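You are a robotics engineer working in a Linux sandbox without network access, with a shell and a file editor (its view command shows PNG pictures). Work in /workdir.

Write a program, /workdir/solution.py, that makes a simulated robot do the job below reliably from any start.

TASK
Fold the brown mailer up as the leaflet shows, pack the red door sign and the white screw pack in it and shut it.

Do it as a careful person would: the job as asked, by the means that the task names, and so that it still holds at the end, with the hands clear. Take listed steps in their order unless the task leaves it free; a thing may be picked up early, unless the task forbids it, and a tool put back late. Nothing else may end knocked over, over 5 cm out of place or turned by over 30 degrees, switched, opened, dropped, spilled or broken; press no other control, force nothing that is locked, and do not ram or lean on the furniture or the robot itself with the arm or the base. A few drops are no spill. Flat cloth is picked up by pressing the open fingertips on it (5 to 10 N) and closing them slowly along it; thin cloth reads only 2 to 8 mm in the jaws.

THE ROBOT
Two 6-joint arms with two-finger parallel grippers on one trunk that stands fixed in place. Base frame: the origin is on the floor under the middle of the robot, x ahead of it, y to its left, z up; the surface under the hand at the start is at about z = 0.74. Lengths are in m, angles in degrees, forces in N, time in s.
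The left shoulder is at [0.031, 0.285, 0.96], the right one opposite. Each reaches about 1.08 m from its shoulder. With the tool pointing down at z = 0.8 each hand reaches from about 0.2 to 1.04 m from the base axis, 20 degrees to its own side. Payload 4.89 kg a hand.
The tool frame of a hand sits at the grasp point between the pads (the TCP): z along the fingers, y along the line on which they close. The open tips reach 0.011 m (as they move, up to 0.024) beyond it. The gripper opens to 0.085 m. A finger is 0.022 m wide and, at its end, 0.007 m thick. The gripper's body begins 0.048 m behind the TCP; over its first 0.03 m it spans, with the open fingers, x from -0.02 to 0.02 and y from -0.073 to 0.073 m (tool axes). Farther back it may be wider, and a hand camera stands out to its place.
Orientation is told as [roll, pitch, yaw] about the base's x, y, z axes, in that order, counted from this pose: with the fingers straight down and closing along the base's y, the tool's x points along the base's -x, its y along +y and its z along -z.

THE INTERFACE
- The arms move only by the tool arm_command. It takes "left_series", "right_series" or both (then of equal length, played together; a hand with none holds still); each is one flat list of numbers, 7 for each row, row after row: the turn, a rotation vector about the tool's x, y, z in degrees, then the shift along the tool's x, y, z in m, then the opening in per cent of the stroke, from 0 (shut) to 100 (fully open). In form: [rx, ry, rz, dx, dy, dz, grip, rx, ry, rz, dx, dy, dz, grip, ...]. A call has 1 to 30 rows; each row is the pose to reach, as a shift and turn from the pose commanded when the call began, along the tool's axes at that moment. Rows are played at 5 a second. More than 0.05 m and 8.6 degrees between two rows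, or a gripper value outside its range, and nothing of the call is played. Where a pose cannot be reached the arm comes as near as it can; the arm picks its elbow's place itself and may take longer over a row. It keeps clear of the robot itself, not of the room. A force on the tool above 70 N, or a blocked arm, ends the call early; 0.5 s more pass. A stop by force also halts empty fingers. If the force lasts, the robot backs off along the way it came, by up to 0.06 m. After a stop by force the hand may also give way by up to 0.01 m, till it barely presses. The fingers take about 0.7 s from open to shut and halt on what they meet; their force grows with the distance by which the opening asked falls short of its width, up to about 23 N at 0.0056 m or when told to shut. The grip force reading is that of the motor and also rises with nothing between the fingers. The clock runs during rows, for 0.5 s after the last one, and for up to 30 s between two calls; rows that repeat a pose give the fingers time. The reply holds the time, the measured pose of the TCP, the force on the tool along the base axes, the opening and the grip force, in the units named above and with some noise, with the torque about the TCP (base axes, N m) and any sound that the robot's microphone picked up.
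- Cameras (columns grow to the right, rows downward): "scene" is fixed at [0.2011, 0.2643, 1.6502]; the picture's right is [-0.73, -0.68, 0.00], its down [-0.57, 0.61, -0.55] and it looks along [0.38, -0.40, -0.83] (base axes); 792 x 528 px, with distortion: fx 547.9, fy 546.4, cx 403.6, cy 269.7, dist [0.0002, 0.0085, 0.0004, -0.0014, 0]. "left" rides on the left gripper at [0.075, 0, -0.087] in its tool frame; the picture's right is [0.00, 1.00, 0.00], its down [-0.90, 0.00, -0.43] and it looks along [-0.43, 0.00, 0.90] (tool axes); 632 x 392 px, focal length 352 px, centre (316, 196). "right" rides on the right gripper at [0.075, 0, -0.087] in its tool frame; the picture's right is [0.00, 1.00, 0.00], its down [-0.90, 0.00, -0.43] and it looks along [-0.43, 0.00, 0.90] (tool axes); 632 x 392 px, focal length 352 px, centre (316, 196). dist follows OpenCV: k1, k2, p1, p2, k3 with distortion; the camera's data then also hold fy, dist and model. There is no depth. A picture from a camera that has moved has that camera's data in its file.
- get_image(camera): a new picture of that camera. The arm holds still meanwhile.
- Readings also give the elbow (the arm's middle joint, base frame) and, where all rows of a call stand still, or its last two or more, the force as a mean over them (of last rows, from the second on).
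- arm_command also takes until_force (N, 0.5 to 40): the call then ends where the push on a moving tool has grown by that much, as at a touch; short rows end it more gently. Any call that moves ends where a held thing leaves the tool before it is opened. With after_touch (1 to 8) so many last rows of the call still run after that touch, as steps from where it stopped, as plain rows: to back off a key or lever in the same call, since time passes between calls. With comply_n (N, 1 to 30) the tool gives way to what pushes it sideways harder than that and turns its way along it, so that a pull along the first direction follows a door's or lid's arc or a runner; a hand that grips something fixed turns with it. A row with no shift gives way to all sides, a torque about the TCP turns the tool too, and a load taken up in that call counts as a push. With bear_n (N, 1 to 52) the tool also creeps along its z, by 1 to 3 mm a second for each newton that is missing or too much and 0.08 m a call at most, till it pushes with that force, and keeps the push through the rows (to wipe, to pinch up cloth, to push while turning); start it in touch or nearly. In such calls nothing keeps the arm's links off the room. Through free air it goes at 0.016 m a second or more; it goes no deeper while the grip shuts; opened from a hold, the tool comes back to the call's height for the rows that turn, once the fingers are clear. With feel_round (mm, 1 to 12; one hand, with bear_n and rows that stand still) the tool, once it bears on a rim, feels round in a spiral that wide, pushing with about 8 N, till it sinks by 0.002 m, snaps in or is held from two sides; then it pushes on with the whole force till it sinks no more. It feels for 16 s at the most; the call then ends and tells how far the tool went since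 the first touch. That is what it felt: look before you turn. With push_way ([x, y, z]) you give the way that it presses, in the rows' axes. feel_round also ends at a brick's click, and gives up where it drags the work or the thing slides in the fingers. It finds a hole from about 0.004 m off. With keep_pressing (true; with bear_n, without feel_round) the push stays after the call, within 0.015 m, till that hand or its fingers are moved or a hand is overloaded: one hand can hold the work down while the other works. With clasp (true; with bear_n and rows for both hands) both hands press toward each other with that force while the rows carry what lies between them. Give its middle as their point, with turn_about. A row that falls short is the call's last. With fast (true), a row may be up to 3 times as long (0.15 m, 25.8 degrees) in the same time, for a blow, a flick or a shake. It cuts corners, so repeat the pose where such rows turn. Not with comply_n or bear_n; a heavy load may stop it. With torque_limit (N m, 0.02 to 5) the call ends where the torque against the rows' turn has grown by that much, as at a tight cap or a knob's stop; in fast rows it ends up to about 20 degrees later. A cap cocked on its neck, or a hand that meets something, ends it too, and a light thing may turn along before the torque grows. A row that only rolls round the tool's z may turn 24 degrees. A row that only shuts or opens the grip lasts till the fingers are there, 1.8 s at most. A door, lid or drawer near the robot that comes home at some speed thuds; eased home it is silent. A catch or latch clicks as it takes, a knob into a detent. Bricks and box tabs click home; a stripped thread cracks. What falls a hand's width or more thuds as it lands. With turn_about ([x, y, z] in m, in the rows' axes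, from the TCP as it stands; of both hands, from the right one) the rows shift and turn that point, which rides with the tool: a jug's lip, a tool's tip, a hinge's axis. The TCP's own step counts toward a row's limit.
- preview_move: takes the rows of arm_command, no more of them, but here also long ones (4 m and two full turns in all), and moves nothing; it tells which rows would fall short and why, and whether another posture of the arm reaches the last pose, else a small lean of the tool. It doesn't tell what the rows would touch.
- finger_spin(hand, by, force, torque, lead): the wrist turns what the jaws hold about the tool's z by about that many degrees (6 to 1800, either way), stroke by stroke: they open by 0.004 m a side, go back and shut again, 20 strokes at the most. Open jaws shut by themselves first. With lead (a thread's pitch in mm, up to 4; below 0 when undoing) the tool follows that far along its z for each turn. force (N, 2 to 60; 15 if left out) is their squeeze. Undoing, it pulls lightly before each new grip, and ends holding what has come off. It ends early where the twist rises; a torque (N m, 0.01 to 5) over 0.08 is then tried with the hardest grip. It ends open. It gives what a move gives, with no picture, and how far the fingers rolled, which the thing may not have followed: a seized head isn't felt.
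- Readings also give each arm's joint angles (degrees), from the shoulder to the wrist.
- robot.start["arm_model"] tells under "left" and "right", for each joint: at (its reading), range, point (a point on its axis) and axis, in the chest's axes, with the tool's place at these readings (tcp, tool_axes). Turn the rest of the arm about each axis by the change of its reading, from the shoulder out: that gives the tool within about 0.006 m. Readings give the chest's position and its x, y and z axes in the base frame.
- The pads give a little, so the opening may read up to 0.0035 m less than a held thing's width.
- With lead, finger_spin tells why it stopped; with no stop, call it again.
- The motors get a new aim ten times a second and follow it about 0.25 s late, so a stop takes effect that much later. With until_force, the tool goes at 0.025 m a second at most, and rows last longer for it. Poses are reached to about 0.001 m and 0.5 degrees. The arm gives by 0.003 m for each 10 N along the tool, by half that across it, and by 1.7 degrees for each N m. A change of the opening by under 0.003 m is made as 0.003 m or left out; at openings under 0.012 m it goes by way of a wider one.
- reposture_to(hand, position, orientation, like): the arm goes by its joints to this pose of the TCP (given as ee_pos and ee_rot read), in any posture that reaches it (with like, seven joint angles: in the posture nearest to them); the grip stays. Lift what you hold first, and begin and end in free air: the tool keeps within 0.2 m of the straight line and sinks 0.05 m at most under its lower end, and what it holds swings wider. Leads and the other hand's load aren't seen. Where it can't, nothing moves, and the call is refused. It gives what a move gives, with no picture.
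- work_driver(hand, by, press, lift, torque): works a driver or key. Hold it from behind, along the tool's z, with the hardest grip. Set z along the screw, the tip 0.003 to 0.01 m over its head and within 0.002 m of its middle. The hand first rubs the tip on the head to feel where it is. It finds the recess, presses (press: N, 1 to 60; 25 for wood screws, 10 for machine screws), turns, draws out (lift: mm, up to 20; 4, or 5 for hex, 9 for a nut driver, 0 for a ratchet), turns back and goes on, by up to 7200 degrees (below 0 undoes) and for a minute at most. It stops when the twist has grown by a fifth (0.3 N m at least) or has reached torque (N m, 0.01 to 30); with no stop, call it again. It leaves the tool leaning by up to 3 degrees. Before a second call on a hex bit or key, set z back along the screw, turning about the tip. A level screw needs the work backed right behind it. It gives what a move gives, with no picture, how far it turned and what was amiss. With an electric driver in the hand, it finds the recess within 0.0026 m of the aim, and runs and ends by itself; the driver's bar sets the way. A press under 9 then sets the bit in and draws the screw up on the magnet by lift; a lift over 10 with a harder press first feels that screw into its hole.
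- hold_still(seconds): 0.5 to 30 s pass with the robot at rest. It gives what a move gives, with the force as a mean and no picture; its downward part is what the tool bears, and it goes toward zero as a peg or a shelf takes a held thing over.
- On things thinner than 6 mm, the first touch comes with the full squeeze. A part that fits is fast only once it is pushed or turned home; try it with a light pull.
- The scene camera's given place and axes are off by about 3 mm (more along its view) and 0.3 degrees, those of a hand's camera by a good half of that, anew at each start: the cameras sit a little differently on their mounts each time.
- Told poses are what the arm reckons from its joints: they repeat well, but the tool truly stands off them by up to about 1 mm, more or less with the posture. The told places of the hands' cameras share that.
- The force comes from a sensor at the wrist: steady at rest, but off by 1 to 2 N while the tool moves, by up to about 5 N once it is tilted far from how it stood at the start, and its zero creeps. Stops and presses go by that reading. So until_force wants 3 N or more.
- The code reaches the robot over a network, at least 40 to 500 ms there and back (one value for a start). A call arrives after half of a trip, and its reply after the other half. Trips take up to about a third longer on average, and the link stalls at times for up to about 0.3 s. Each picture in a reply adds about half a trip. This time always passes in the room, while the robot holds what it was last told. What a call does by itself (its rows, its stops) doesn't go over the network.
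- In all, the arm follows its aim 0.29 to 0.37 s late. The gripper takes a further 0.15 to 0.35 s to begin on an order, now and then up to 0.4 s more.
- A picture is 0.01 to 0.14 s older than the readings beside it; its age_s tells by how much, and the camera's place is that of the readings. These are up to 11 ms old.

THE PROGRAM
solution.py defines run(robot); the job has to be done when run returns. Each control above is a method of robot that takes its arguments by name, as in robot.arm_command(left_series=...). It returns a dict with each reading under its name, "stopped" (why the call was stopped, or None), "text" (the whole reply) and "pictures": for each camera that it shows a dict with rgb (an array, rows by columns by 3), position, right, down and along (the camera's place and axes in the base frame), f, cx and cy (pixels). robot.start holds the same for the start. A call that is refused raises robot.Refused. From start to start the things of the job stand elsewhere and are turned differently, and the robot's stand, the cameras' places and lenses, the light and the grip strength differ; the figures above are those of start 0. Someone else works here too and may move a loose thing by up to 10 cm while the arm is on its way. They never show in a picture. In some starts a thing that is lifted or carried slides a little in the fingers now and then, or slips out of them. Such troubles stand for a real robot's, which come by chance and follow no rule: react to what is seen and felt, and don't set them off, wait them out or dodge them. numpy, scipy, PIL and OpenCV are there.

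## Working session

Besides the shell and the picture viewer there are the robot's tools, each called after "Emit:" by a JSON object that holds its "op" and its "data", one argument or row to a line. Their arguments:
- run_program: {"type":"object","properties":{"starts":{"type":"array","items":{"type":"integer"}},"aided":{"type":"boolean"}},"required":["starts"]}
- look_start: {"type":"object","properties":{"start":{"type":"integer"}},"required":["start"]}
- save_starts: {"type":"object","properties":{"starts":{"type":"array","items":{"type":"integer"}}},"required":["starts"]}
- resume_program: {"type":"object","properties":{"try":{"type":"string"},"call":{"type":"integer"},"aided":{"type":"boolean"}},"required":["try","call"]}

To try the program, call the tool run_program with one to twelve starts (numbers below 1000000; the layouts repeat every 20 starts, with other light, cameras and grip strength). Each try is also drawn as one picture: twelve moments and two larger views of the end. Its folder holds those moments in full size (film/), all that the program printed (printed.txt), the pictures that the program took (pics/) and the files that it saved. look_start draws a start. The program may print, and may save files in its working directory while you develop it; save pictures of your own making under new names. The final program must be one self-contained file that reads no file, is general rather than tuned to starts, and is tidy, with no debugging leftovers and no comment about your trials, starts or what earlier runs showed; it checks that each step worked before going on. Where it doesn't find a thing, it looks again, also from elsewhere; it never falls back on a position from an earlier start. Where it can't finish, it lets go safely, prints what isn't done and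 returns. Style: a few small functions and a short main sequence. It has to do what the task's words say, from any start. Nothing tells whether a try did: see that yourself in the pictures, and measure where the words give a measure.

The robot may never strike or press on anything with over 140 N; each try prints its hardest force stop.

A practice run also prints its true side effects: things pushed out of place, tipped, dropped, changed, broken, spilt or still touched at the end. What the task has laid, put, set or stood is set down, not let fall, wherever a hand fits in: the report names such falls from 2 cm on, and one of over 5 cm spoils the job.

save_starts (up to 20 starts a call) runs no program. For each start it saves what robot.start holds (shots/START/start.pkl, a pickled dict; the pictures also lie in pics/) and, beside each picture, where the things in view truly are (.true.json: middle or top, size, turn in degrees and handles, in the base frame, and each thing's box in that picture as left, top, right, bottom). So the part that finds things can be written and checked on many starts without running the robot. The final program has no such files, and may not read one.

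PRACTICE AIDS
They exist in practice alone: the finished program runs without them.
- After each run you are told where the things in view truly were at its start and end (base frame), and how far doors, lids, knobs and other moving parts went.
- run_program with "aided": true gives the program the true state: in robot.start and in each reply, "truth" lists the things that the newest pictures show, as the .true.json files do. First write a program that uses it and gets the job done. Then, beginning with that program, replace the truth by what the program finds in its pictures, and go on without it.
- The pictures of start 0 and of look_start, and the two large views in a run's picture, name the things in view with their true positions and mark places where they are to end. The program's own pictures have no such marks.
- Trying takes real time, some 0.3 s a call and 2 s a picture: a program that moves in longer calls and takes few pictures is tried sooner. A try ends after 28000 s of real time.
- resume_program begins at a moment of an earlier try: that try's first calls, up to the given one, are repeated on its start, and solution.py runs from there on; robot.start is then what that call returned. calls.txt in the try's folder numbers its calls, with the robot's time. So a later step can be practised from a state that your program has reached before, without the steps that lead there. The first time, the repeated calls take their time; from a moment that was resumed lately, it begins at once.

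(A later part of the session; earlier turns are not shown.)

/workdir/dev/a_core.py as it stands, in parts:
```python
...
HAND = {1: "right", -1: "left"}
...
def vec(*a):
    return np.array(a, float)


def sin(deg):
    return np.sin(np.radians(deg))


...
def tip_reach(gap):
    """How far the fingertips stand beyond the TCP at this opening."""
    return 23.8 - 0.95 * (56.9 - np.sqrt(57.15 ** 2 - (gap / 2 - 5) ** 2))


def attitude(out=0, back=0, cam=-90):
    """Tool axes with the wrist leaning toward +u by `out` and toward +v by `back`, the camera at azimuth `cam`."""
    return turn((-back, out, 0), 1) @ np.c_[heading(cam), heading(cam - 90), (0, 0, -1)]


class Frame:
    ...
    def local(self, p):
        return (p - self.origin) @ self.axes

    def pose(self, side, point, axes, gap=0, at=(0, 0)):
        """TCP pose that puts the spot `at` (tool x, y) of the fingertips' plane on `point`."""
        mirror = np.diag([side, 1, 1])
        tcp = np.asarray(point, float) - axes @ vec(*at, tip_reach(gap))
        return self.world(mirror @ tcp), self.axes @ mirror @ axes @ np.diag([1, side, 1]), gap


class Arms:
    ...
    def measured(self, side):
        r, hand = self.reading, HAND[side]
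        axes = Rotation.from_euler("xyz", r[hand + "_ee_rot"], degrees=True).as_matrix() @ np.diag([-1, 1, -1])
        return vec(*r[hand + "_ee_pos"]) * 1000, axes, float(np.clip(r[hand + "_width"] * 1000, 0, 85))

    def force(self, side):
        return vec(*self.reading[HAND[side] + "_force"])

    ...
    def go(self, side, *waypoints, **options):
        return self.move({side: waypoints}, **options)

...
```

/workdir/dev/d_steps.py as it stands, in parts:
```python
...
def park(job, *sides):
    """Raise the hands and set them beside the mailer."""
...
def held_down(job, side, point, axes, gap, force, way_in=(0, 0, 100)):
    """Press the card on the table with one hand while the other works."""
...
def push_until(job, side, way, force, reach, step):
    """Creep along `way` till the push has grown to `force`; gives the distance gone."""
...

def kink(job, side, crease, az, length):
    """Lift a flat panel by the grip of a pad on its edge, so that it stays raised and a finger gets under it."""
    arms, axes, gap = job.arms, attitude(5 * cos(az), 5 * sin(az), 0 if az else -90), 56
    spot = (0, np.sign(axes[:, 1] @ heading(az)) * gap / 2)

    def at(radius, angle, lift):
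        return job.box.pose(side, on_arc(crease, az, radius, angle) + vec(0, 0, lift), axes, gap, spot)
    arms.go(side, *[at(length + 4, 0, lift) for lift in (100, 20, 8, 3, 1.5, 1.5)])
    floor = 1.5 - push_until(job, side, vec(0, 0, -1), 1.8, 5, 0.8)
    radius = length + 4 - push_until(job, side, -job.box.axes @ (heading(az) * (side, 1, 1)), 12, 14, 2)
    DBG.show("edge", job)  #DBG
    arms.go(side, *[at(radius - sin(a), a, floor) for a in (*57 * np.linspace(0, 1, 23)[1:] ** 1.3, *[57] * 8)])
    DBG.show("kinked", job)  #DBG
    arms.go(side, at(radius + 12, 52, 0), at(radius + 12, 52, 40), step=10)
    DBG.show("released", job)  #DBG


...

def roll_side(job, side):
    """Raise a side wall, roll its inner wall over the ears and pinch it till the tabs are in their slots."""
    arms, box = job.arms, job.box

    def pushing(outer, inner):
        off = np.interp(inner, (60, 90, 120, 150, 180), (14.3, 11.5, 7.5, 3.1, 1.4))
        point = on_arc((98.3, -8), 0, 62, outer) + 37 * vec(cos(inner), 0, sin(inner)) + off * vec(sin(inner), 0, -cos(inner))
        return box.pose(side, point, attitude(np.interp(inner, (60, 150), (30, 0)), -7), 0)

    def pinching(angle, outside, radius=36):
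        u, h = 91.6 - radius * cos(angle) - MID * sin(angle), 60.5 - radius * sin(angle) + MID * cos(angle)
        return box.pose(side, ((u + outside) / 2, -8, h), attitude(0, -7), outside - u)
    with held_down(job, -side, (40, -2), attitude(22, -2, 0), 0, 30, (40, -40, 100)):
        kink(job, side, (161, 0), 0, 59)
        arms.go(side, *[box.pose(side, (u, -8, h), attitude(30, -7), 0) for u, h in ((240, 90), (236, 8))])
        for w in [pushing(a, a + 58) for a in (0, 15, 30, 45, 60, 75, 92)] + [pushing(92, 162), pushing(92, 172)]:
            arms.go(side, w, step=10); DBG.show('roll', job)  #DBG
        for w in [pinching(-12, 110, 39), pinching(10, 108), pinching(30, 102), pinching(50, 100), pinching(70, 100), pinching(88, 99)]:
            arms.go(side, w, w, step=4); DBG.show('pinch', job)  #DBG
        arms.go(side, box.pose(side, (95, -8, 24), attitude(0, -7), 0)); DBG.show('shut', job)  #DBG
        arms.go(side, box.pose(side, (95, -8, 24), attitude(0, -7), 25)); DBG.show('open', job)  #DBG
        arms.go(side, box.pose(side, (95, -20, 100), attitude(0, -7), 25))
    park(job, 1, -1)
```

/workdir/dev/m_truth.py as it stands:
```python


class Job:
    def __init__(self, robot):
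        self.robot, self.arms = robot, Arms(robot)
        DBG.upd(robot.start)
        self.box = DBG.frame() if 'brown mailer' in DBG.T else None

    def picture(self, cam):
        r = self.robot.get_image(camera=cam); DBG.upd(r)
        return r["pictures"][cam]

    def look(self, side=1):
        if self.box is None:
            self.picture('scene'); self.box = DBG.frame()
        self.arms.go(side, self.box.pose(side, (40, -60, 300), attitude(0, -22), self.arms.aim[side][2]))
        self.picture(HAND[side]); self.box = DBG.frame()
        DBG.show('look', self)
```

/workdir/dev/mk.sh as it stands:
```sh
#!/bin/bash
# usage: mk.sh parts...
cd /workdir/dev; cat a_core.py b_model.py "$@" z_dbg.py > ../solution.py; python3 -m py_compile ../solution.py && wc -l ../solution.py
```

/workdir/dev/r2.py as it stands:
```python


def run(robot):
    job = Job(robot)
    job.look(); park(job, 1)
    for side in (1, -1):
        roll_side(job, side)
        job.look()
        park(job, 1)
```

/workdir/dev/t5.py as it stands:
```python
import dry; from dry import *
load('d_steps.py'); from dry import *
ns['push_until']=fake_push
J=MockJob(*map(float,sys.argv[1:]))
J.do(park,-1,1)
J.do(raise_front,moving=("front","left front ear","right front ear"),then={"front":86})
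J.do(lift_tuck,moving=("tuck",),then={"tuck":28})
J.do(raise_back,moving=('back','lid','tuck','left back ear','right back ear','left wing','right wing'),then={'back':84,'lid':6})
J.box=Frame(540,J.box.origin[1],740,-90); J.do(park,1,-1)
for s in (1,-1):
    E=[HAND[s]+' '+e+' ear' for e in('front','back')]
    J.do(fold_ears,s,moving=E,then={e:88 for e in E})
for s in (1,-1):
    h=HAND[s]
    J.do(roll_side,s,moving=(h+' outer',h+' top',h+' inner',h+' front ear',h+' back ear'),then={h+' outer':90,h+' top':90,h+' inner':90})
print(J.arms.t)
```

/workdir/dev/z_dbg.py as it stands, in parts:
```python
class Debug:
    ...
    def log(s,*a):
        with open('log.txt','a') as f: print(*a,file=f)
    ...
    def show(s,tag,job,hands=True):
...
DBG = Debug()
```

```bash
cd /workdir; cat $(ls -d runs/* | tail -1)/log.txt | cut -c1-220
```

```text
look t262 L[-259.7,-40.3,199.4] F[-0.0,0.2,-0.5] g0.0 R[40.6,-59.6,300.0] F[0.7,2.2,0.6] g84.8 | d[0.0,0.0] 0.0 front=82 lbe=86 lfe=88 lt=-1 lid=9 rbe=87 rfe=87 tuck=27
hold t272 L[-30.5,-1.8,6.8] F[-2.1,-5.2,24.9] g0.0 R[260.1,-40.8,199.0] F[0.5,0.6,1.0] g84.8 | d[0.2,-0.1] -0.4 back=76
edge t280 L[-30.5,-1.6,6.8] F[-2.4,-4.7,24.5] g0.0 R[192.5,-0.6,2.7] F[9.7,-0.3,3.2] g57.2 | d[0.3,0.0] -0.4 ri=1 rt=-1
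kinked t286 L[-30.6,-1.4,6.8] F[-2.4,-4.2,24.3] g0.0 R[165.9,-0.2,52.1] F[6.0,0.2,5.8] g56.7 | d[0.2,0.2] -0.3 ri=46 rt=11
released t289 L[-30.6,-1.3,6.8] F[-2.7,-4.2,24.1] g0.0 R[176.2,-0.3,96.8] F[0.8,0.5,0.5] g55.9 | d[0.2,0.2] -0.3 ri=20
roll t293 L[-33.1,-0.2,6.6] F[-9.7,-1.6,24.6] g0.0 R[200.2,-6.7,34.1] F[27.4,-3.0,28.8] g0.0 | d[-7.2,1.7] -0.2 ri=49
roll t295 L[-33.1,-0.1,6.6] F[-9.7,-2.9,25.8] g0.0 R[181.6,-7.0,47.5] F[3.0,2.8,2.9] g0.0 | d[-7.2,1.9] -0.3 ri=63 rt=8
roll t296 L[-33.0,-0.1,6.6] F[-9.2,-3.0,25.6] g0.0 R[165.1,-7.7,66.6] F[1.6,1.8,0.2] g0.0 | d[-7.2,1.8] -0.2 ri=62 ro=13 rt=11
roll t298 L[-33.0,-0.1,6.6] F[-9.0,-2.9,25.7] g0.0 R[143.7,-8.1,81.9] F[1.4,0.4,0.5] g0.0 | d[-7.2,1.8] -0.2 ri=65 ro=27 rt=12
roll t299 L[-32.9,-0.0,6.6] F[-8.8,-2.6,25.3] g0.0 R[119.0,-7.9,90.1] F[2.3,0.0,0.4] g0.0 | d[-7.2,1.8] -0.2 ri=69 ro=41
roll t300 L[-32.9,-0.0,6.6] F[-9.0,-2.5,25.5] g0.0 R[94.0,-7.9,91.3] F[1.7,0.4,1.2] g0.0 | d[-7.2,1.8] -0.2 ri=73 ro=55
roll t302 L[-32.8,-0.0,6.6] F[-8.3,-2.5,25.4] g0.0 R[66.6,-8.0,83.6] F[1.9,0.5,1.5] g0.0 | d[-7.2,1.8] -0.2 ri=78 ro=71
roll t303 L[-32.8,-0.0,6.6] F[-8.2,-2.3,25.5] g0.0 R[62.3,-7.9,77.3] F[1.5,0.7,2.1] g0.0 | d[-7.2,1.8] -0.2 ri=84 ro=73
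roll t304 L[-32.7,-0.0,6.6] F[-8.3,-2.6,25.8] g0.0 R[60.7,-7.9,69.9] F[1.2,0.4,2.5] g0.0 | d[-7.2,1.8] -0.2 ri=92
pinch t306 L[-32.5,0.1,6.6] F[-8.2,-2.5,25.6] g0.0 R[81.7,-7.7,70.0] F[1.2,2.2,2.6] g56.7 | d[-6.8,1.8] -0.3 ri=84 ro=54 rt=8
pinch t309 L[-32.5,0.1,6.6] F[-8.0,-1.9,24.7] g0.0 R[83.2,-7.9,60.2] F[5.9,-0.2,14.1] g53.3 | d[-6.8,1.8] -0.3 rbe=84 ri=105 ro=51 rt=10
pinch t311 L[-32.5,0.2,6.6] F[-8.1,-0.8,24.0] g0.0 R[85.5,-7.6,59.3] F[15.2,-5.7,39.3] g46.0 | d[-6.8,2.0] -0.1 rbe=88 ro=52
pinch t313 L[-32.7,0.2,6.6] F[-8.3,0.3,23.1] g0.0 R[91.4,-7.5,57.6] F[24.4,-10.4,59.3] g37.7 | d[-7.2,2.2] -0.2 back=78 rbe=85 ri=104 ro=49 rt=12
   ! ['stopped in row 3 (right hand): the force on the tool passed its limit at 73 N (the readings are from after the stop); the commanded pose is now the me']
```

```bash
cd /workdir/dev; python3 - <<'E'
s=open('d_steps.py').read()
s=s.replace("def kink(job, side, crease, az, length):","def kink(job, side, crease, az, length, angle=57):")
s=s.replace("(*57 * np.linspace(0, 1, 23)[1:] ** 1.3, *[57] * 8)","(*angle * np.linspace(0, 1, 23)[1:] ** (1 + angle / 180), *[angle] * 8)")
s=s.replace("at(radius + 12, 52, 0), at(radius + 12, 52, 40)","at(radius + 4, angle - 8, 0), at(radius + 14, angle - 22, 0), at(radius + 14, angle - 22, 40)")
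a=s.index('def roll_side')
s=s[:a]+'''def roll_side(job, side):
    """Raise a side wall, roll its inner wall over the ears and pinch it till the tabs are in their slots."""
    arms, box = job.arms, job.box

    def at(u, h, lean, gap):
        """Pose by the tip of the finger that is nearer to the mailer's middle."""
        return box.pose(side, (u, -8, h), attitude(lean, -7), gap, (0, gap / 2))
    with held_down(job, -side, (40, -2), attitude(22, -2, 0), 0, 30, (40, -40, 100)):
        kink(job, side, (161, 0), 0, 59, 80)
        arms.go(side, at(235, 90, 30, 0), at(226, 10, 30, 0))
        for w in [(200, 12, 30, 0), (181, 30, 30, 0), (168, 50, 30, 0), (149, 67, 30, 0), (129, 78, 30, 80), (107, 85, 30, 80),
                  (84, 84, 30, 80), (66, 78, 30, 80), (58, 68, 28, 80), (58, 66, 26, 47), (59, 54, 20, 44), (62, 42, 13, 39),
                  (72, 30, 6, 28), (82, 25, 0, 18), (89, 24, 0, 12)]:
            arms.go(side, at(*w), step=8); DBG.show('roll', job)  #DBG
        arms.go(side, at(95, 24, 0, 0)); DBG.show('shut', job)  #DBG
        arms.go(side, at(82, 24, 0, 26)); DBG.show('open', job)  #DBG
        arms.go(side, at(82, 100, 0, 26))
    park(job, 1, -1)
'''
open('d_steps.py','w').write(s)
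E
python3 t5.py 486 -84 | tail -12; ./mk.sh d_steps.py m_truth.py r2.py
```

```text
      [44 s]
roll_side 1
   held_down:28<__enter__:141 l:lid/link 4@13/16
   held_down:30<__enter__:141 l:lid/link 4@0/5
   held_down:35<__exit__:148 l:lid/link 4@2/8
      [58 s]
roll_side -1
   held_down:28<__enter__:141 r:lid/link 4@13/16
   held_down:30<__enter__:141 r:lid/link 4@0/5
   held_down:35<__exit__:148 r:lid/link 4@2/8
      [58 s]
340.39999999999964
423 ../solution.py
```

Emit:
{"op": "resume_program", "data": {
  "try": "023_start3",
  "call": 101,
  "aided": true
}}

```text
start 3: the program ran to its end; ended at 399 s after 75 calls; force stops 0; side effects: none; picture: runs/026_start3/film.png
truly, at the start (base frame, m): brown mailer middle [0.486, -0.084, 0.741], turned -88.0 degrees; red door sign middle [0.502, 0.289, 0.748], turned 66.0 degrees; brown mailer inside top [0.49, -0.084, 0.743], turned -88.0 degrees; white screw pack middle [0.503, -0.363, 0.748], turned -127.0 degrees; brown mailer right inner wall middle [0.491, -0.278, 0.741], turned to 0.0 degrees (shut 90.0, open 0.0); brown mailer right wall top middle [0.491, -0.245, 0.741], turned to 0.0 degrees (shut 90.0, open 0.0); brown mailer left lid wing middle [0.66, 0.029, 0.741], turned to 0.0 degrees (shut 90.0, open 0.0); brown mailer right outer wall middle [0.49, -0.212, 0.741], turned to -0.0 degrees (shut 90.0, open 0.0); brown mailer right back ear middle [0.577, -0.203, 0.741], turned to 0.0 degrees (shut 90.0, open 0.0); brown mailer left back ear middle [0.57, 0.039, 0.741], turned to 0.0 degrees (shut 90.0, open 0.0); brown mailer left inner wall middle [0.481, 0.109, 0.741], turned to 0.0 degrees (shut 90.0, open 0.0); brown mailer right front ear middle [0.402, -0.208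, 0.741], turned to -0.0 degrees (shut 90.0, open 0.0); brown mailer right lid wing middle [0.666, -0.188, 0.741], turned to 0.0 degrees (shut 90.0, open 0.0); brown mailer left wall top middle [0.482, 0.076, 0.741], turned to 0.0 degrees (shut 90.0, open 0.0); brown mailer left outer wall middle [0.483, 0.044, 0.741], turned to -0.0 degrees (shut 90.0, open 0.0); orange t-shirt middle [0.647, -0.69, 0.775], its own corners (two of the hem, then the upper outer ends) [[0.567, -0.685, 0.742], [0.642, -0.667, 0.741], [0.664, -0.788, 0.741], [0.587, -0.617, 0.743]], the middle of its top edge [0.739, -0.742, 0.742], 17% lying open
truly, at the end (base frame, m): brown mailer middle [0.541, -0.087, 0.741], turned -90.0 degrees; red door sign middle [0.502, 0.289, 0.748], turned 66.0 degrees; brown mailer inside top [0.545, -0.087, 0.743], turned -90.0 degrees; white screw pack middle [0.503, -0.363, 0.748], turned -127.0 degrees; brown mailer right lid wing middle [0.609, -0.195, 0.858], turned to 0.1 degrees (shut 90.0, open 0.0); brown mailer left lid wing middle [0.609, 0.022, 0.858], turned to 0.1 degrees (shut 90.0, open 0.0); brown mailer right inner wall middle [0.541, -0.2, 0.811], turned to 70.3 degrees (shut 90.0, open 0.0); brown mailer left wall top middle [0.54, 0.049, 0.791], turned to 27.9 degrees (shut 90.0, open 0.0); brown mailer right wall top middle [0.541, -0.223, 0.791], turned to 23.3 degrees (shut 90.0, open 0.0); brown mailer left inner wall middle [0.54, 0.024, 0.809], turned to 71.4 degrees (shut 90.0, open 0.0); brown mailer left outer wall middle [0.54, 0.03, 0.765], turned to 51.7 degrees (shut 90.0, open 0.0); brown mailer right outer wall middle [0.541, -0.204, 0.765], turned to 51.0 degrees (shut 90.0, open 0.0); brown mailer left front ear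 middle [0.503, 0.009, 0.773], turned to 87.7 degrees (shut 90.0, open 0.0); brown mailer right front ear middle [0.504, -0.183, 0.773], turned to 87.1 degrees (shut 90.0, open 0.0); brown mailer left back ear middle [0.578, 0.01, 0.773], turned to 86.4 degrees (shut 90.0, open 0.0); brown mailer right back ear middle [0.578, -0.183, 0.773], turned to 86.6 degrees (shut 90.0, open 0.0)
truly, parts that move: brown mailer right inner wall turns from 90 (shut) to 0 (open) degrees: 0 at the start, 0 to 120.5 on the way, 70.3 at the end; brown mailer right wall top turns from 90 (shut) to 0 (open) degrees: 0 at the start, -1.1 to 45.6 on the way, 23.3 at the end; brown mailer left lid wing turns from 90 (shut) to 0 (open) degrees: 0 at the start, 0 to 0.1 on the way, 0.1 at the end; brown mailer right outer wall turns from 90 (shut) to 0 (open) degrees: -0 at the start, -0 to 90.7 on the way, 51 at the end; brown mailer right back ear turns from 90 (shut) to 0 (open) degrees: 0 at the start, 0 to 91.4 on the way, 86.6 at the end; brown mailer left back ear turns from 90 (shut) to 0 (open) degrees: 0 at the start, 0 to 90.1 on the way, 86.4 at the end; brown mailer left inner wall turns from 90 (shut) to 0 (open) degrees: 0 at the start, 0 to 129.8 on the way, 71.4 at the end; brown mailer right front ear turns from 90 (shut) to 0 (open) degrees: -0 at the start, -0 to 92.4 on the way, 87.1 at the end
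```

```bash
cd /workdir; cat $(ls -d runs/* | tail -1)/log.txt | cut -c1-220
```

```text
look t262 L[-259.7,-40.3,199.4] F[0.3,0.4,-0.7] g0.0 R[40.6,-59.6,300.0] F[0.8,1.9,0.3] g84.8 | d[0.0,0.0] 0.0 front=82 lbe=86 lfe=88 lt=-1 lid=9 rbe=87 rfe=87 tuck=27
hold t272 L[-30.5,-1.8,6.8] F[-2.1,-5.2,24.9] g0.0 R[260.1,-40.8,199.0] F[0.5,0.6,1.0] g84.8 | d[0.2,-0.1] -0.4 back=76
edge t281 L[-30.5,-1.6,6.8] F[-2.5,-4.8,24.9] g0.0 R[192.5,-0.7,2.8] F[11.8,1.0,2.5] g57.2 | d[0.3,0.0] -0.4 ri=1 rt=-1
kinked t287 L[-30.7,-1.3,6.8] F[-3.2,-4.1,24.6] g0.0 R[144.2,-0.2,59.1] F[2.5,1.0,5.4] g56.4 | d[-0.0,0.2] -0.3 ri=74 rt=9
released t290 L[-30.7,-1.3,6.8] F[-2.4,-3.8,24.3] g0.0 R[171.1,-0.7,101.5] F[0.3,0.7,0.1] g55.9 | d[0.1,0.1] -0.4 ri=38
roll t294 L[-30.7,-1.0,6.9] F[-2.5,-3.9,24.0] g0.0 R[199.2,-8.6,11.4] F[1.0,1.1,0.3] g0.0 | d[0.3,0.2] -0.3 ri=44 ro=2 rt=2
roll t296 L[-30.6,-1.0,6.9] F[-2.8,-3.9,24.4] g0.0 R[180.4,-8.3,28.5] F[1.9,0.9,0.6] g0.0 | d[0.2,0.2] -0.3 ri=59 ro=8 rt=6
roll t297 L[-30.6,-0.9,6.9] F[-2.5,-3.6,23.9] g0.0 R[168.1,-8.4,48.6] F[1.0,0.9,-0.2] g0.0 | d[0.2,0.2] -0.3 ro=22 rt=7
roll t299 L[-30.6,-0.9,6.9] F[-2.6,-3.7,24.3] g0.0 R[148.3,-8.1,66.3] F[1.9,1.1,0.0] g0.0 | d[0.2,0.2] -0.3 ri=60 ro=37 rt=8
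roll t300 L[-30.6,-0.9,6.9] F[-2.3,-4.0,24.6] g0.0 R[163.4,-6.6,57.0] F[1.3,0.9,1.7] g80.9 | d[0.2,0.2] -0.3 ro=53
roll t302 L[-30.6,-0.9,6.9] F[-2.4,-3.2,23.7] g0.0 R[141.1,-6.5,64.6] F[1.2,0.8,0.9] g80.9 | d[0.2,0.2] -0.3 ri=56 ro=70 rt=7
roll t303 L[-30.6,-0.8,6.9] F[-1.9,-3.2,23.5] g0.0 R[118.3,-7.1,63.1] F[0.7,2.0,1.4] g80.9 | d[0.2,0.2] -0.3 rbe=88 rfe=88 ro=84
roll t305 L[-30.6,-0.8,6.9] F[-2.5,-3.5,23.6] g0.0 R[100.5,-7.0,57.8] F[1.7,0.5,1.5] g80.9 | d[0.2,0.2] -0.3 rbe=91 rfe=92 ri=65 ro=91 rt=9
roll t306 L[-30.6,-0.8,6.9] F[-2.2,-3.5,23.8] g0.0 R[93.1,-7.1,49.1] F[0.9,1.4,2.3] g80.9 | d[0.2,0.3] -0.5 rfe=92 ri=78 rt=12
roll t307 L[-30.6,-0.8,6.9] F[-2.8,-2.9,24.0] g0.0 R[78.4,-7.1,55.2] F[0.8,0.7,1.6] g47.3 | d[0.2,0.9] -0.4 rbe=90 rfe=90 ri=86 rt=9
roll t309 L[-30.6,-0.8,6.9] F[-2.0,-3.4,23.9] g0.0 R[78.8,-7.5,46.2] F[0.6,0.2,2.0] g43.2 | d[0.2,0.9] -0.4 rbe=91 rfe=92 ri=100 rt=11
roll t311 L[-30.5,-0.7,6.9] F[-2.0,-3.2,23.8] g0.0 R[80.4,-7.7,37.3] F[0.7,1.6,2.3] g39.3 | d[0.2,0.9] -0.4 rbe=90 rfe=90 ri=117 rt=10
roll t312 L[-30.5,-0.7,6.9] F[-1.9,-2.9,23.4] g0.0 R[83.8,-7.7,31.1] F[-4.1,0.4,8.0] g32.8 | d[0.2,0.9] -0.4 rbe=90 ri=120 ro=90 rt=21
roll t314 L[-30.2,-0.7,7.1] F[-0.7,-2.2,22.7] g0.0 R[86.7,-7.4,29.5] F[-9.0,-0.5,11.9] g27.6 | d[0.4,0.9] -0.4 back=77 ri=118 rt=32
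roll t315 L[-29.6,-0.7,7.1] F[0.1,-2.0,23.3] g0.0 R[89.5,-7.4,28.5] F[-13.0,0.9,13.1] g23.1 | d[0.8,0.8] -0.2 ri=119 rt=37
shut t317 L[-29.5,-0.7,7.1] F[0.7,-2.6,23.5] g0.0 R[91.8,-7.5,26.2] F[-7.3,2.8,8.1] g18.7 | d[1.2,0.8] -0.3 back=79 ri=119 rt=46
open t319 L[-29.6,-0.7,7.1] F[0.2,-2.9,23.3] g0.0 R[93.4,-7.4,24.3] F[-2.4,2.9,2.8] g26.8 | d[1.2,0.8] -0.3 back=80 ri=120 rt=41
look t328 L[-261.1,-41.4,200.9] F[-0.0,0.8,-0.8] g0.0 R[39.4,-60.0,299.3] F[0.6,2.1,-0.4] g26.5 | d[0.0,0.0] 0.0 ri=70 rt=23
hold t337 L[-261.3,-41.8,201.4] F[0.0,-0.1,-0.3] g0.0 R[29.5,-1.6,6.5] F[1.2,-7.0,31.1] g0.0 | d[-0.2,-0.2] -0.2 rbe=87 rfe=87 ro=51
edge t348 L[-192.1,-0.1,3.3] F[-10.2,1.5,1.3] g57.7 R[29.5,-1.2,6.5] F[1.3,-6.0,30.7] g0.0 | d[-0.1,0.0] 0.0 
kinked t355 L[-145.7,-0.3,59.9] F[-3.9,-0.1,8.8] g57.2 R[29.6,-0.9,6.2] F[1.3,-5.0,30.2] g0.0 | d[-0.1,0.0] 0.0 li=76 lt=4
released t357 L[-170.9,-0.4,102.0] F[-0.4,-0.0,-1.2] g56.4 R[29.6,-0.9,6.2] F[1.3,-5.3,30.3] g0.0 | d[-0.2,0.2] -0.2 li=39
roll t361 L[-201.5,-8.0,13.0] F[-0.8,-0.3,-0.8] g0.0 R[29.6,-0.8,6.2] F[2.8,-5.3,30.5] g0.0 | d[-0.1,0.1] -0.1 li=43 lo=2 lt=2
roll t362 L[-182.3,-8.0,30.6] F[-0.7,-0.9,-1.6] g0.0 R[29.6,-0.7,6.2] F[2.4,-5.1,30.8] g0.0 | d[-0.2,0.0] 0.0 li=58 lo=8 lt=6
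roll t364 L[-169.5,-8.2,50.2] F[-1.3,-0.1,-0.9] g0.0 R[29.5,-0.7,6.2] F[2.7,-5.0,31.2] g0.0 | d[-0.2,0.0] 0.0 li=59 lo=21 lt=7
roll t365 L[-150.2,-8.6,67.6] F[-1.9,-1.4,-0.6] g0.0 R[29.5,-0.6,6.2] F[2.6,-4.8,31.1] g0.0 | d[-0.2,0.0] 0.0 li=62 lo=35 lt=8
roll t367 L[-165.2,-6.4,58.2] F[-1.3,-0.9,-0.1] g80.3 R[29.5,-0.6,6.2] F[2.4,-4.7,30.9] g0.0 | d[-0.2,0.2] -0.2 li=63 lo=50
roll t368 L[-142.5,-6.6,65.6] F[-1.1,-0.6,-0.2] g80.3 R[29.5,-0.6,6.2] F[2.7,-4.3,31.3] g0.0 | d[-0.2,0.2] -0.2 li=60 lo=66
roll t370 L[-119.6,-6.8,64.7] F[-1.0,0.2,0.2] g80.3 R[29.5,-0.5,6.2] F[2.6,-4.6,30.9] g0.0 | d[-0.2,0.2] -0.2 lbe=87 lo=81
roll t371 L[-102.3,-7.0,58.6] F[-1.5,-0.4,1.5] g80.3 R[29.5,-0.5,6.2] F[2.2,-4.0,30.8] g0.0 | d[-0.2,0.2] -0.2 lbe=90 lfe=90 li=65 lo=90 lt=9
roll t372 L[-94.7,-7.0,50.5] F[-1.3,-0.7,1.6] g80.3 R[29.5,-0.5,6.2] F[2.4,-4.2,31.2] g0.0 | d[-0.2,0.8] -0.2 li=78 lt=12
roll t374 L[-80.4,-7.3,56.1] F[-0.2,0.6,0.2] g46.8 R[29.5,-0.4,6.2] F[2.5,-4.3,30.6] g0.0 | d[-0.2,0.8] -0.2 lbe=89 lfe=89 li=87 lo=88 lt=10
roll t376 L[-81.2,-7.8,47.2] F[0.9,0.9,1.1] g43.2 R[29.5,-0.4,6.2] F[2.5,-3.9,30.8] g0.0 | d[-0.2,1.0] 0.0 li=101 lo=90 lt=11
roll t377 L[-82.1,-7.8,38.0] F[0.7,0.9,1.6] g39.3 R[29.5,-0.3,6.2] F[2.2,-3.4,30.9] g0.0 | d[-0.2,1.0] 0.0 li=118 lo=89
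roll t379 L[-86.3,-7.7,29.9] F[2.4,0.1,3.1] g28.3 R[29.5,-0.3,6.2] F[0.9,-2.7,30.4] g0.0 | d[-0.2,1.0] 0.0 lbe=90 lfe=90 li=130 lo=90 lt=18
roll t381 L[-90.4,-7.6,25.7] F[4.8,1.8,-0.8] g19.5 R[29.3,-0.2,6.5] F[0.3,-2.8,30.6] g0.0 | d[-0.2,1.0] 0.0 li=124 lt=38
roll t382 L[-93.3,-7.6,23.6] F[8.6,1.6,-0.6] g13.5 R[29.3,-0.2,6.5] F[0.6,-3.0,31.0] g0.0 | d[-0.4,1.0] 0.0 back=81 li=123 lt=49
   ! ['stopped in row 1 (left hand): the held thing left the tool; the commanded pose is now the measured one']
shut t385 L[-95.6,-8.1,22.7] F[-1.9,-0.2,-1.0] g9.1 R[29.1,-0.2,6.2] F[-1.1,-3.9,30.5] g0.0 | d[-0.6,0.8] 0.4 back=82 li=122 lt=57
open t387 L[-94.6,-7.6,24.2] F[1.9,0.5,0.1] g26.0 R[29.2,-0.2,6.2] F[-1.3,-3.7,30.5] g0.0 | d[-0.6,0.8] 0.4 li=118 lt=46
look t396 L[-259.9,-37.4,199.8] F[0.6,0.3,-1.1] g25.5 R[40.3,-61.4,298.9] F[1.4,2.1,0.1] g0.0 | d[0.0,0.0] 0.0 lbe=86 lfe=88 li=71 lo=52 lt=28
```

```bash
cd /workdir/dev; python3 - <<'E'
s=open('d_steps.py').read()
s=s.replace("def kink(job, side, crease, az, length, angle=57):","def kink(job, side, crease, az, length):")
s=s.replace("(*angle * np.linspace(0, 1, 23)[1:] ** (1 + angle / 180), *[angle] * 8)","(*57 * np.linspace(0, 1, 25)[1:] ** (1 + length / 200), *[57] * 6)")
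s=s.replace("at(radius + 4, angle - 8, 0), at(radius + 14, angle - 22, 0), at(radius + 14, angle - 22, 40)","at(radius + 4, 49, 0), at(radius + 14, 35, 0), at(radius + 14, 35, 40)")
s=s.replace("kink(job, side, (161, 0), 0, 59, 80)","kink(job, side, (98.3, 0), 0, 121.7)")
a=s.index("        arms.go(side, at(235, 90, 30, 0)"); b=s.index("            arms.go(side, at(*w), step=8)")
s=s[:a]+'''        arms.go(side, at(240, 100, 30, 0), at(232, 10, 30, 0))
        for w in [(206, 12, 30, 0), (187, 48, 30, 0), (171, 70, 30, 0), (148, 85, 30, 80), (122, 92, 30, 80), (95, 92, 30, 80),
                  (81, 88, 30, 80), (67, 79, 30, 80), (56, 65, 28, 80), (56, 62, 24, 48), (57, 52, 19, 45), (62, 41, 13, 39),
                  (71, 31, 6, 29), (81, 26, 0, 19), (88, 24, 0, 13)]:
'''+s[b:]
s=s.replace("""        arms.go(side, at(82, 24, 0, 26)); DBG.show('open', job)  #DBG""","""        arms.go(side, at(95, 17, 0, 0), step=3); DBG.show('down', job)  #DBG
        arms.go(side, at(82, 24, 0, 26)); DBG.show('open', job)  #DBG""")
open('d_steps.py','w').write(s)
E
./mk.sh d_steps.py m_truth.py r2.py
```

```text
424 ../solution.py
```

Emit:
{"op": "resume_program", "data": {
  "try": "023_start3",
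  "call": 101,
  "aided": true
}}

```text
start 3: the program ran to its end; ended at 403 s after 76 calls; force stops 0; side effects: none; picture: runs/027_start3/film.png
truly, at the start (base frame, m): brown mailer middle [0.486, -0.084, 0.741], turned -88.0 degrees; red door sign middle [0.502, 0.289, 0.748], turned 66.0 degrees; brown mailer inside top [0.49, -0.084, 0.743], turned -88.0 degrees; white screw pack middle [0.503, -0.363, 0.748], turned -127.0 degrees; brown mailer right inner wall middle [0.491, -0.278, 0.741], turned to 0.0 degrees (shut 90.0, open 0.0); brown mailer right wall top middle [0.491, -0.245, 0.741], turned to 0.0 degrees (shut 90.0, open 0.0); brown mailer left lid wing middle [0.66, 0.029, 0.741], turned to 0.0 degrees (shut 90.0, open 0.0); brown mailer right outer wall middle [0.49, -0.212, 0.741], turned to -0.0 degrees (shut 90.0, open 0.0); brown mailer right back ear middle [0.577, -0.203, 0.741], turned to 0.0 degrees (shut 90.0, open 0.0); brown mailer left back ear middle [0.57, 0.039, 0.741], turned to 0.0 degrees (shut 90.0, open 0.0); brown mailer left inner wall middle [0.481, 0.109, 0.741], turned to 0.0 degrees (shut 90.0, open 0.0); brown mailer right front ear middle [0.402, -0.208, 0.741], turned to -0.0 degrees (shut 90.0, open 0.0); brown mailer right lid wing middle [0.666, -0.188, 0.741], turned to 0.0 degrees (shut 90.0, open 0.0); brown mailer left wall top middle [0.482, 0.076, 0.741], turned to 0.0 degrees (shut 90.0, open 0.0); brown mailer left outer wall middle [0.483, 0.044, 0.741], turned to -0.0 degrees (shut 90.0, open 0.0); orange t-shirt middle [0.647, -0.69, 0.775], its own corners (two of the hem, then the upper outer ends) [[0.567, -0.685, 0.742], [0.642, -0.667, 0.741], [0.664, -0.788,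 0.741], [0.587, -0.617, 0.743]], the middle of its top edge [0.739, -0.742, 0.742], 17% lying open
truly, at the end (base frame, m): brown mailer middle [0.54, -0.086, 0.741], turned -90.0 degrees; red door sign middle [0.502, 0.289, 0.748], turned 66.0 degrees; brown mailer inside top [0.544, -0.086, 0.743], turned -90.0 degrees; white screw pack middle [0.503, -0.363, 0.748], turned -127.0 degrees; brown mailer left lid wing middle [0.619, 0.022, 0.857], turned to 0.1 degrees (shut 90.0, open 0.0); brown mailer right lid wing middle [0.619, -0.195, 0.857], turned to 0.1 degrees (shut 90.0, open 0.0); brown mailer right inner wall middle [0.54, -0.279, 0.743], turned to 0.3 degrees (shut 90.0, open 0.0); brown mailer left inner wall middle [0.541, 0.107, 0.742], turned to -1.5 degrees (shut 90.0, open 0.0); brown mailer right wall top middle [0.54, -0.247, 0.742], turned to 0.1 degrees (shut 90.0, open 0.0); brown mailer left wall top middle [0.541, 0.075, 0.742], turned to -0.1 degrees (shut 90.0, open 0.0); brown mailer right front ear middle [0.505, -0.182, 0.772], turned to 87.1 degrees (shut 90.0, open 0.0); brown mailer left front ear middle [0.505, 0.01, 0.772], turned to 87.7 degrees (shut 90.0, open 0.0); brown mailer right outer wall middle [0.54, -0.214, 0.742], turned to 0.6 degrees (shut 90.0, open 0.0); brown mailer left outer wall middle [0.541, 0.042, 0.742], turned to 0.8 degrees (shut 90.0, open 0.0); brown mailer left back ear middle [0.581, 0.01, 0.775], turned to 86.3 degrees (shut 90.0, open 0.0); brown mailer right back ear middle [0.581, -0.183, 0.775], turned to 86.5 degrees (shut 90.0, open 0.0)
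truly, parts that move: brown mailer right inner wall turns from 90 (shut) to 0 (open) degrees: 0 at the start, 0 to 1 on the way, 0.3 at the end; brown mailer right wall top turns from 90 (shut) to 0 (open) degrees: 0 at the start, -1.1 to 0.1 on the way, 0.1 at the end; brown mailer left lid wing turns from 90 (shut) to 0 (open) degrees: 0 at the start, 0 to 0.1 on the way, 0.1 at the end; brown mailer right outer wall turns from 90 (shut) to 0 (open) degrees: -0 at the start, -0 to 0.8 on the way, 0.6 at the end; brown mailer right back ear turns from 90 (shut) to 0 (open) degrees: 0 at the start, 0 to 86.6 on the way, 86.5 at the end; brown mailer left back ear turns from 90 (shut) to 0 (open) degrees: 0 at the start, 0 to 86.4 on the way, 86.3 at the end; brown mailer left inner wall turns from 90 (shut) to 0 (open) degrees: 0 at the start, -1.6 to 0.9 on the way, -1.5 at the end; brown mailer right front ear turns from 90 (shut) to 0 (open) degrees: -0 at the start, -0 to 90.8 on the way, 87.1 at the end
```

```bash
cd /workdir; cat $(ls -d runs/* | tail -1)/log.txt | cut -c1-220
```

```text
look t262 L[-259.7,-40.3,199.4] F[-0.0,0.2,-0.5] g0.0 R[40.6,-59.6,300.0] F[0.7,2.2,0.6] g84.8 | d[0.0,0.0] 0.0 front=82 lbe=86 lfe=88 lt=-1 lid=9 rbe=87 rfe=87 tuck=27
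hold t272 L[-30.7,-2.1,6.8] F[-2.7,-6.1,27.0] g0.0 R[260.0,-40.6,199.2] F[0.2,0.3,1.1] g84.8 | d[0.2,-0.3] -0.2 back=76
edge t280 L[-30.6,-1.9,6.8] F[-2.8,-5.5,26.9] g0.0 R[192.3,-0.5,2.9] F[11.2,1.4,2.0] g57.2 | d[0.2,-0.1] -0.3 ri=1 rt=-1
kinked t286 L[-30.7,-1.7,6.8] F[-2.6,-5.0,26.7] g0.0 R[136.1,-0.1,102.2] F[0.8,0.5,0.7] g55.9 | d[0.3,0.0] -0.4 
released t290 L[-30.6,-1.6,6.8] F[-2.3,-4.7,26.6] g0.0 R[180.2,0.3,118.1] F[0.5,0.8,0.9] g55.9 | d[0.1,0.1] -0.4 
roll t294 L[-30.6,-1.6,6.8] F[-2.4,-4.3,26.4] g0.0 R[205.3,-8.4,10.8] F[0.5,1.0,0.4] g0.0 | d[0.2,0.2] -0.3 
roll t296 L[-30.5,-1.4,6.9] F[-2.7,-4.5,26.5] g0.0 R[186.1,-7.8,47.3] F[0.1,0.6,0.2] g0.0 | d[0.2,0.2] -0.3 
roll t298 L[-30.5,-1.4,6.9] F[-1.9,-4.7,26.3] g0.0 R[170.2,-7.9,69.4] F[-0.0,0.6,-0.1] g0.0 | d[0.2,0.2] -0.3 
roll t299 L[-30.4,-1.3,6.9] F[-2.2,-4.3,26.2] g0.0 R[182.1,-7.1,64.3] F[-0.1,1.2,0.9] g80.1 | d[0.3,0.2] -0.3 
roll t300 L[-30.4,-1.3,6.9] F[-2.1,-4.1,26.2] g0.0 R[155.8,-6.4,71.4] F[-0.3,1.4,0.4] g80.1 | d[0.3,0.2] -0.3 
roll t302 L[-30.4,-1.2,6.9] F[-2.0,-4.2,26.3] g0.0 R[128.8,-6.7,70.6] F[0.2,1.1,0.4] g80.1 | d[0.3,0.2] -0.3 
roll t303 L[-30.4,-1.2,6.9] F[-1.6,-4.0,26.1] g0.0 R[114.6,-6.8,67.3] F[0.3,1.4,0.0] g80.1 | d[0.3,0.2] -0.3 
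roll t305 L[-30.4,-1.1,6.9] F[-1.8,-3.8,26.2] g0.0 R[101.2,-6.9,58.4] F[-0.1,0.9,0.4] g80.1 | d[0.3,0.2] -0.3 
roll t306 L[-30.4,-1.1,6.9] F[-1.4,-3.9,26.1] g0.0 R[91.0,-6.8,45.6] F[-0.3,1.2,0.7] g80.1 | d[0.3,0.2] -0.3 
roll t307 L[-30.4,-1.1,6.9] F[-1.6,-3.9,26.4] g0.0 R[77.4,-7.8,51.8] F[0.4,0.6,0.1] g48.1 | d[0.3,0.3] -0.5 
roll t309 L[-30.3,-1.1,6.9] F[-2.1,-3.9,26.4] g0.0 R[77.6,-7.4,44.2] F[0.7,0.7,0.5] g45.2 | d[0.5,0.3] -0.4 
roll t311 L[-30.3,-1.0,6.9] F[-1.8,-3.6,26.3] g0.0 R[79.9,-7.2,36.1] F[0.7,1.0,0.9] g39.3 | d[0.5,0.3] -0.4 
roll t312 L[-30.3,-1.0,6.9] F[-2.1,-3.6,25.9] g0.0 R[85.1,-7.5,28.9] F[0.4,1.4,0.5] g29.1 | d[0.5,0.3] -0.4 
roll t314 L[-30.3,-1.0,6.9] F[-1.9,-3.6,26.0] g0.0 R[89.9,-7.6,25.7] F[0.9,1.0,0.5] g19.2 | d[0.5,0.3] -0.4 
roll t316 L[-30.3,-0.9,6.9] F[-2.0,-3.4,25.8] g0.0 R[94.0,-7.6,23.4] F[0.6,1.2,1.0] g13.3 | d[0.5,0.7] -0.5 
shut t317 L[-30.3,-0.9,6.9] F[-1.7,-3.4,25.6] g0.0 R[94.7,-7.7,23.3] F[1.1,0.8,2.4] g3.1 | d[0.5,0.7] -0.5 rfe=91
down t318 L[-30.3,-0.9,6.9] F[-1.5,-2.6,26.0] g0.0 R[94.6,-6.6,20.5] F[2.1,4.1,11.3] g3.1 | d[0.5,0.7] -0.5 front=85
open t320 L[-30.3,-0.9,6.9] F[-1.6,-3.2,26.1] g0.0 R[94.5,-8.2,23.0] F[0.7,1.5,0.3] g26.0 | d[0.5,0.7] -0.5 rfe=87
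look t330 L[-260.2,-42.8,201.1] F[-0.1,0.3,-0.3] g0.0 R[40.1,-58.9,298.9] F[0.5,2.2,0.1] g26.0 | d[0.0,0.0] 0.0 
hold t338 L[-260.1,-43.6,201.4] F[-0.0,0.4,-0.5] g0.0 R[29.1,-1.0,6.4] F[1.0,-6.8,30.6] g0.0 | d[-0.2,-0.1] 0.1 
edge t349 L[-192.0,-0.4,3.2] F[-11.3,2.0,2.2] g57.7 R[29.1,-0.7,6.4] F[1.4,-5.9,30.8] g0.0 | d[-0.1,0.6] 0.1 
kinked t356 L[-135.1,-0.7,100.2] F[-0.0,0.8,-0.6] g55.9 R[29.3,-0.5,6.4] F[1.2,-5.4,30.9] g0.0 | d[0.2,0.6] 0.1 lo=1
released t360 L[-178.8,-0.4,117.6] F[-0.6,-0.3,-0.8] g55.9 R[29.2,-0.6,6.5] F[1.1,-5.1,30.8] g0.0 | d[0.1,0.8] 0.2 li=-2
roll t364 L[-206.7,-7.9,13.0] F[-0.3,-0.3,-0.9] g0.0 R[29.1,-0.5,6.5] F[0.8,-4.4,30.1] g0.0 | d[0.1,0.9] 0.2 
roll t366 L[-187.9,-7.6,48.2] F[0.0,-0.6,-1.0] g0.0 R[29.1,-0.4,6.5] F[0.7,-3.9,29.9] g0.0 | d[0.1,0.9] 0.2 
roll t367 L[-171.6,-8.0,70.3] F[0.1,-0.4,-0.7] g0.0 R[29.1,-0.4,6.5] F[1.0,-4.4,30.3] g0.0 | d[0.1,0.9] 0.2 
roll t369 L[-183.2,-6.5,65.7] F[0.1,-0.2,-0.4] g80.1 R[29.1,-0.3,6.5] F[1.0,-4.1,30.2] g0.0 | d[0.1,0.9] 0.2 
roll t371 L[-157.2,-6.7,72.0] F[-0.3,-0.7,-0.9] g80.1 R[29.1,-0.3,6.5] F[0.7,-4.1,30.3] g0.0 | d[-0.1,1.0] 0.2 
roll t372 L[-130.4,-6.1,71.9] F[0.2,-0.5,-0.9] g80.1 R[29.1,-0.3,6.5] F[0.6,-4.2,30.4] g0.0 | d[-0.1,1.0] 0.2 
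roll t373 L[-116.6,-6.1,68.3] F[0.6,-0.4,-0.3] g80.1 R[29.1,-0.1,6.5] F[0.9,-3.7,30.3] g0.0 | d[-0.1,1.0] 0.2 
roll t375 L[-102.6,-6.2,58.7] F[0.1,-0.7,-0.6] g80.1 R[29.1,-0.1,6.5] F[0.7,-3.8,30.4] g0.0 | d[-0.1,1.0] 0.2 
roll t376 L[-92.4,-6.8,46.1] F[0.1,-0.3,-0.4] g80.1 R[29.1,-0.1,6.5] F[0.8,-3.8,30.9] g0.0 | d[-0.1,1.0] 0.2 
roll t378 L[-79.1,-7.2,52.5] F[-0.3,0.3,-1.3] g47.6 R[29.1,-0.0,6.5] F[0.6,-3.9,30.4] g0.0 | d[0.0,1.0] 0.3 
roll t380 L[-79.4,-7.4,44.2] F[0.6,0.1,-0.7] g44.7 R[29.1,-0.0,6.5] F[1.0,-3.3,30.5] g0.0 | d[-0.1,1.0] 0.2 
roll t381 L[-81.9,-7.1,37.0] F[0.4,0.0,-0.5] g38.7 R[29.1,-0.0,6.5] F[0.8,-3.4,30.5] g0.0 | d[-0.1,1.0] 0.2 
roll t383 L[-86.4,-7.2,28.8] F[0.2,-0.2,-1.2] g28.9 R[29.0,0.2,6.1] F[0.3,-3.1,30.4] g0.0 | d[-0.2,1.0] 0.2 
roll t384 L[-91.8,-7.2,26.2] F[0.1,0.6,-1.1] g18.7 R[29.0,0.2,6.1] F[0.8,-2.9,30.1] g0.0 | d[-0.2,1.0] 0.2 
roll t386 L[-95.4,-7.8,24.6] F[0.6,0.4,-1.1] g12.7 R[29.0,0.2,6.1] F[0.9,-2.9,30.2] g0.0 | d[-0.2,1.5] 0.4 
shut t388 L[-95.4,-7.5,23.8] F[2.5,-0.1,-1.1] g3.1 R[29.0,0.2,6.1] F[0.3,-2.5,30.4] g0.0 | d[-0.2,1.5] 0.4 lfe=89
down t389 L[-95.2,-6.6,21.7] F[2.5,2.1,9.1] g3.1 R[29.0,0.3,6.1] F[0.4,-2.7,29.8] g0.0 | d[-0.2,1.5] 0.4 front=87
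open t391 L[-95.9,-7.6,24.1] F[0.7,1.0,-1.2] g26.0 R[29.0,0.3,6.1] F[0.5,-2.7,29.8] g0.0 | d[-0.2,1.5] 0.4 front=85 lfe=88
look t400 L[-260.1,-39.6,200.5] F[-0.4,-0.0,-0.8] g26.0 R[40.0,-60.1,299.2] F[1.4,1.9,-0.5] g0.0 | d[0.0,0.0] 0.0 
```

```bash
cd /workdir/dev; cat > r2.py <<'E'


def trials(job, side, sets):
    arms, gap = job.arms, 56
    def at(u, h, lean):
        return job.box.pose(side, (u, 0, h), attitude(lean, 0, -90), gap, (0, -gap / 2))
    H = HAND[side]
    with held_down(job, -side, (40, -2), attitude(22, -2, 0), 0, 30, (40, -40, 100)):
        arms.go(side, *[at(225, lift, 5) for lift in (100, 20, 8, 3, 1.5, 1.5)])
        floor = 1.5 - push_until(job, side, vec(0, 0, -1), 1.8, 5, 0.8)
        edge = 225 - push_until(job, side, -job.box.axes @ vec(side, 0, 0), 12, 14, 2)
        DBG.log('floor', floor, 'edge', edge)
        arms.go(side, at(227, 3, 5))
        for lean, du, dh, sag, ys in sets:
            arms.go(side, at(226, 4, lean), at(226, floor + dh, lean), at(226, floor + dh, lean), at(222, floor + dh, lean), at(edge + du + 2, floor + dh, lean), at(edge + du, floor + dh, lean))
            f0 = arms.force(side) @ job.box.axes; p, R, g = arms.measured(side); z0 = job.box.local(p + R @ vec(0, -side * g / 2, tip_reach(g)))
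            arms.go(side, *[at(edge + du - sag * y * y / 240, floor + dh + y, lean) for y in ys])
            a = [DBG.T[H + ' ' + n]['now'] for n in ('outer', 'top', 'inner')]
            y = 59.1 * sin(a[0]) + 6.7 * sin(a[0] + a[1]) + 55.9 * sin(sum(a))
            DBG.log(side, (lean, du, dh, sag, ys[:3]), 'F0', f0.round(1), 'tip', z0.round(1), '-> edge h %.1f of %.1f' % (y, ys[-1] + dh), a, (arms.force(side) @ job.box.axes).round(1))
            arms.go(side, at(227, ys[-1], lean))
        arms.go(side, at(227, 100, 5))
    park(job, 1, -1)


def run(robot):
    job = Job(robot)
    job.look(); park(job, 1)
    A = (0.7, 2.2, 4.3, 6.8, 9.7, 13, 16); S = (.5, 1, 1.5, 2, 2.5, 3, 4, 5, 6, 8, 10, 13, 16); Q = (4, 8, 12, 16)
    sets = [(5, 0, 0, 1, A), (5, 0, 0, 2, A), (5, 0, 0, 1, S), (5, 0, 0, 2, Q), (5, 1.5, 0, 1, A), (5, 1.5, 0, 2, A), (5, -1.5, 0, 1, A),
            (0, 0, 0, 1, A), (-4, 0, 0, 1, A), (10, 0, 0, 1, A), (16, 0, 0, 1, A), (24, 0, 0, 1, A), (5, 0, -1.5, 1, A), (16, 1.5, 0, 1, Q), (5, 0, 0, 1, A)]
    trials(job, 1, sets)
    trials(job, -1, sets)
E
./mk.sh d_steps.py m_truth.py r2.py
```

```text
448 ../solution.py
```

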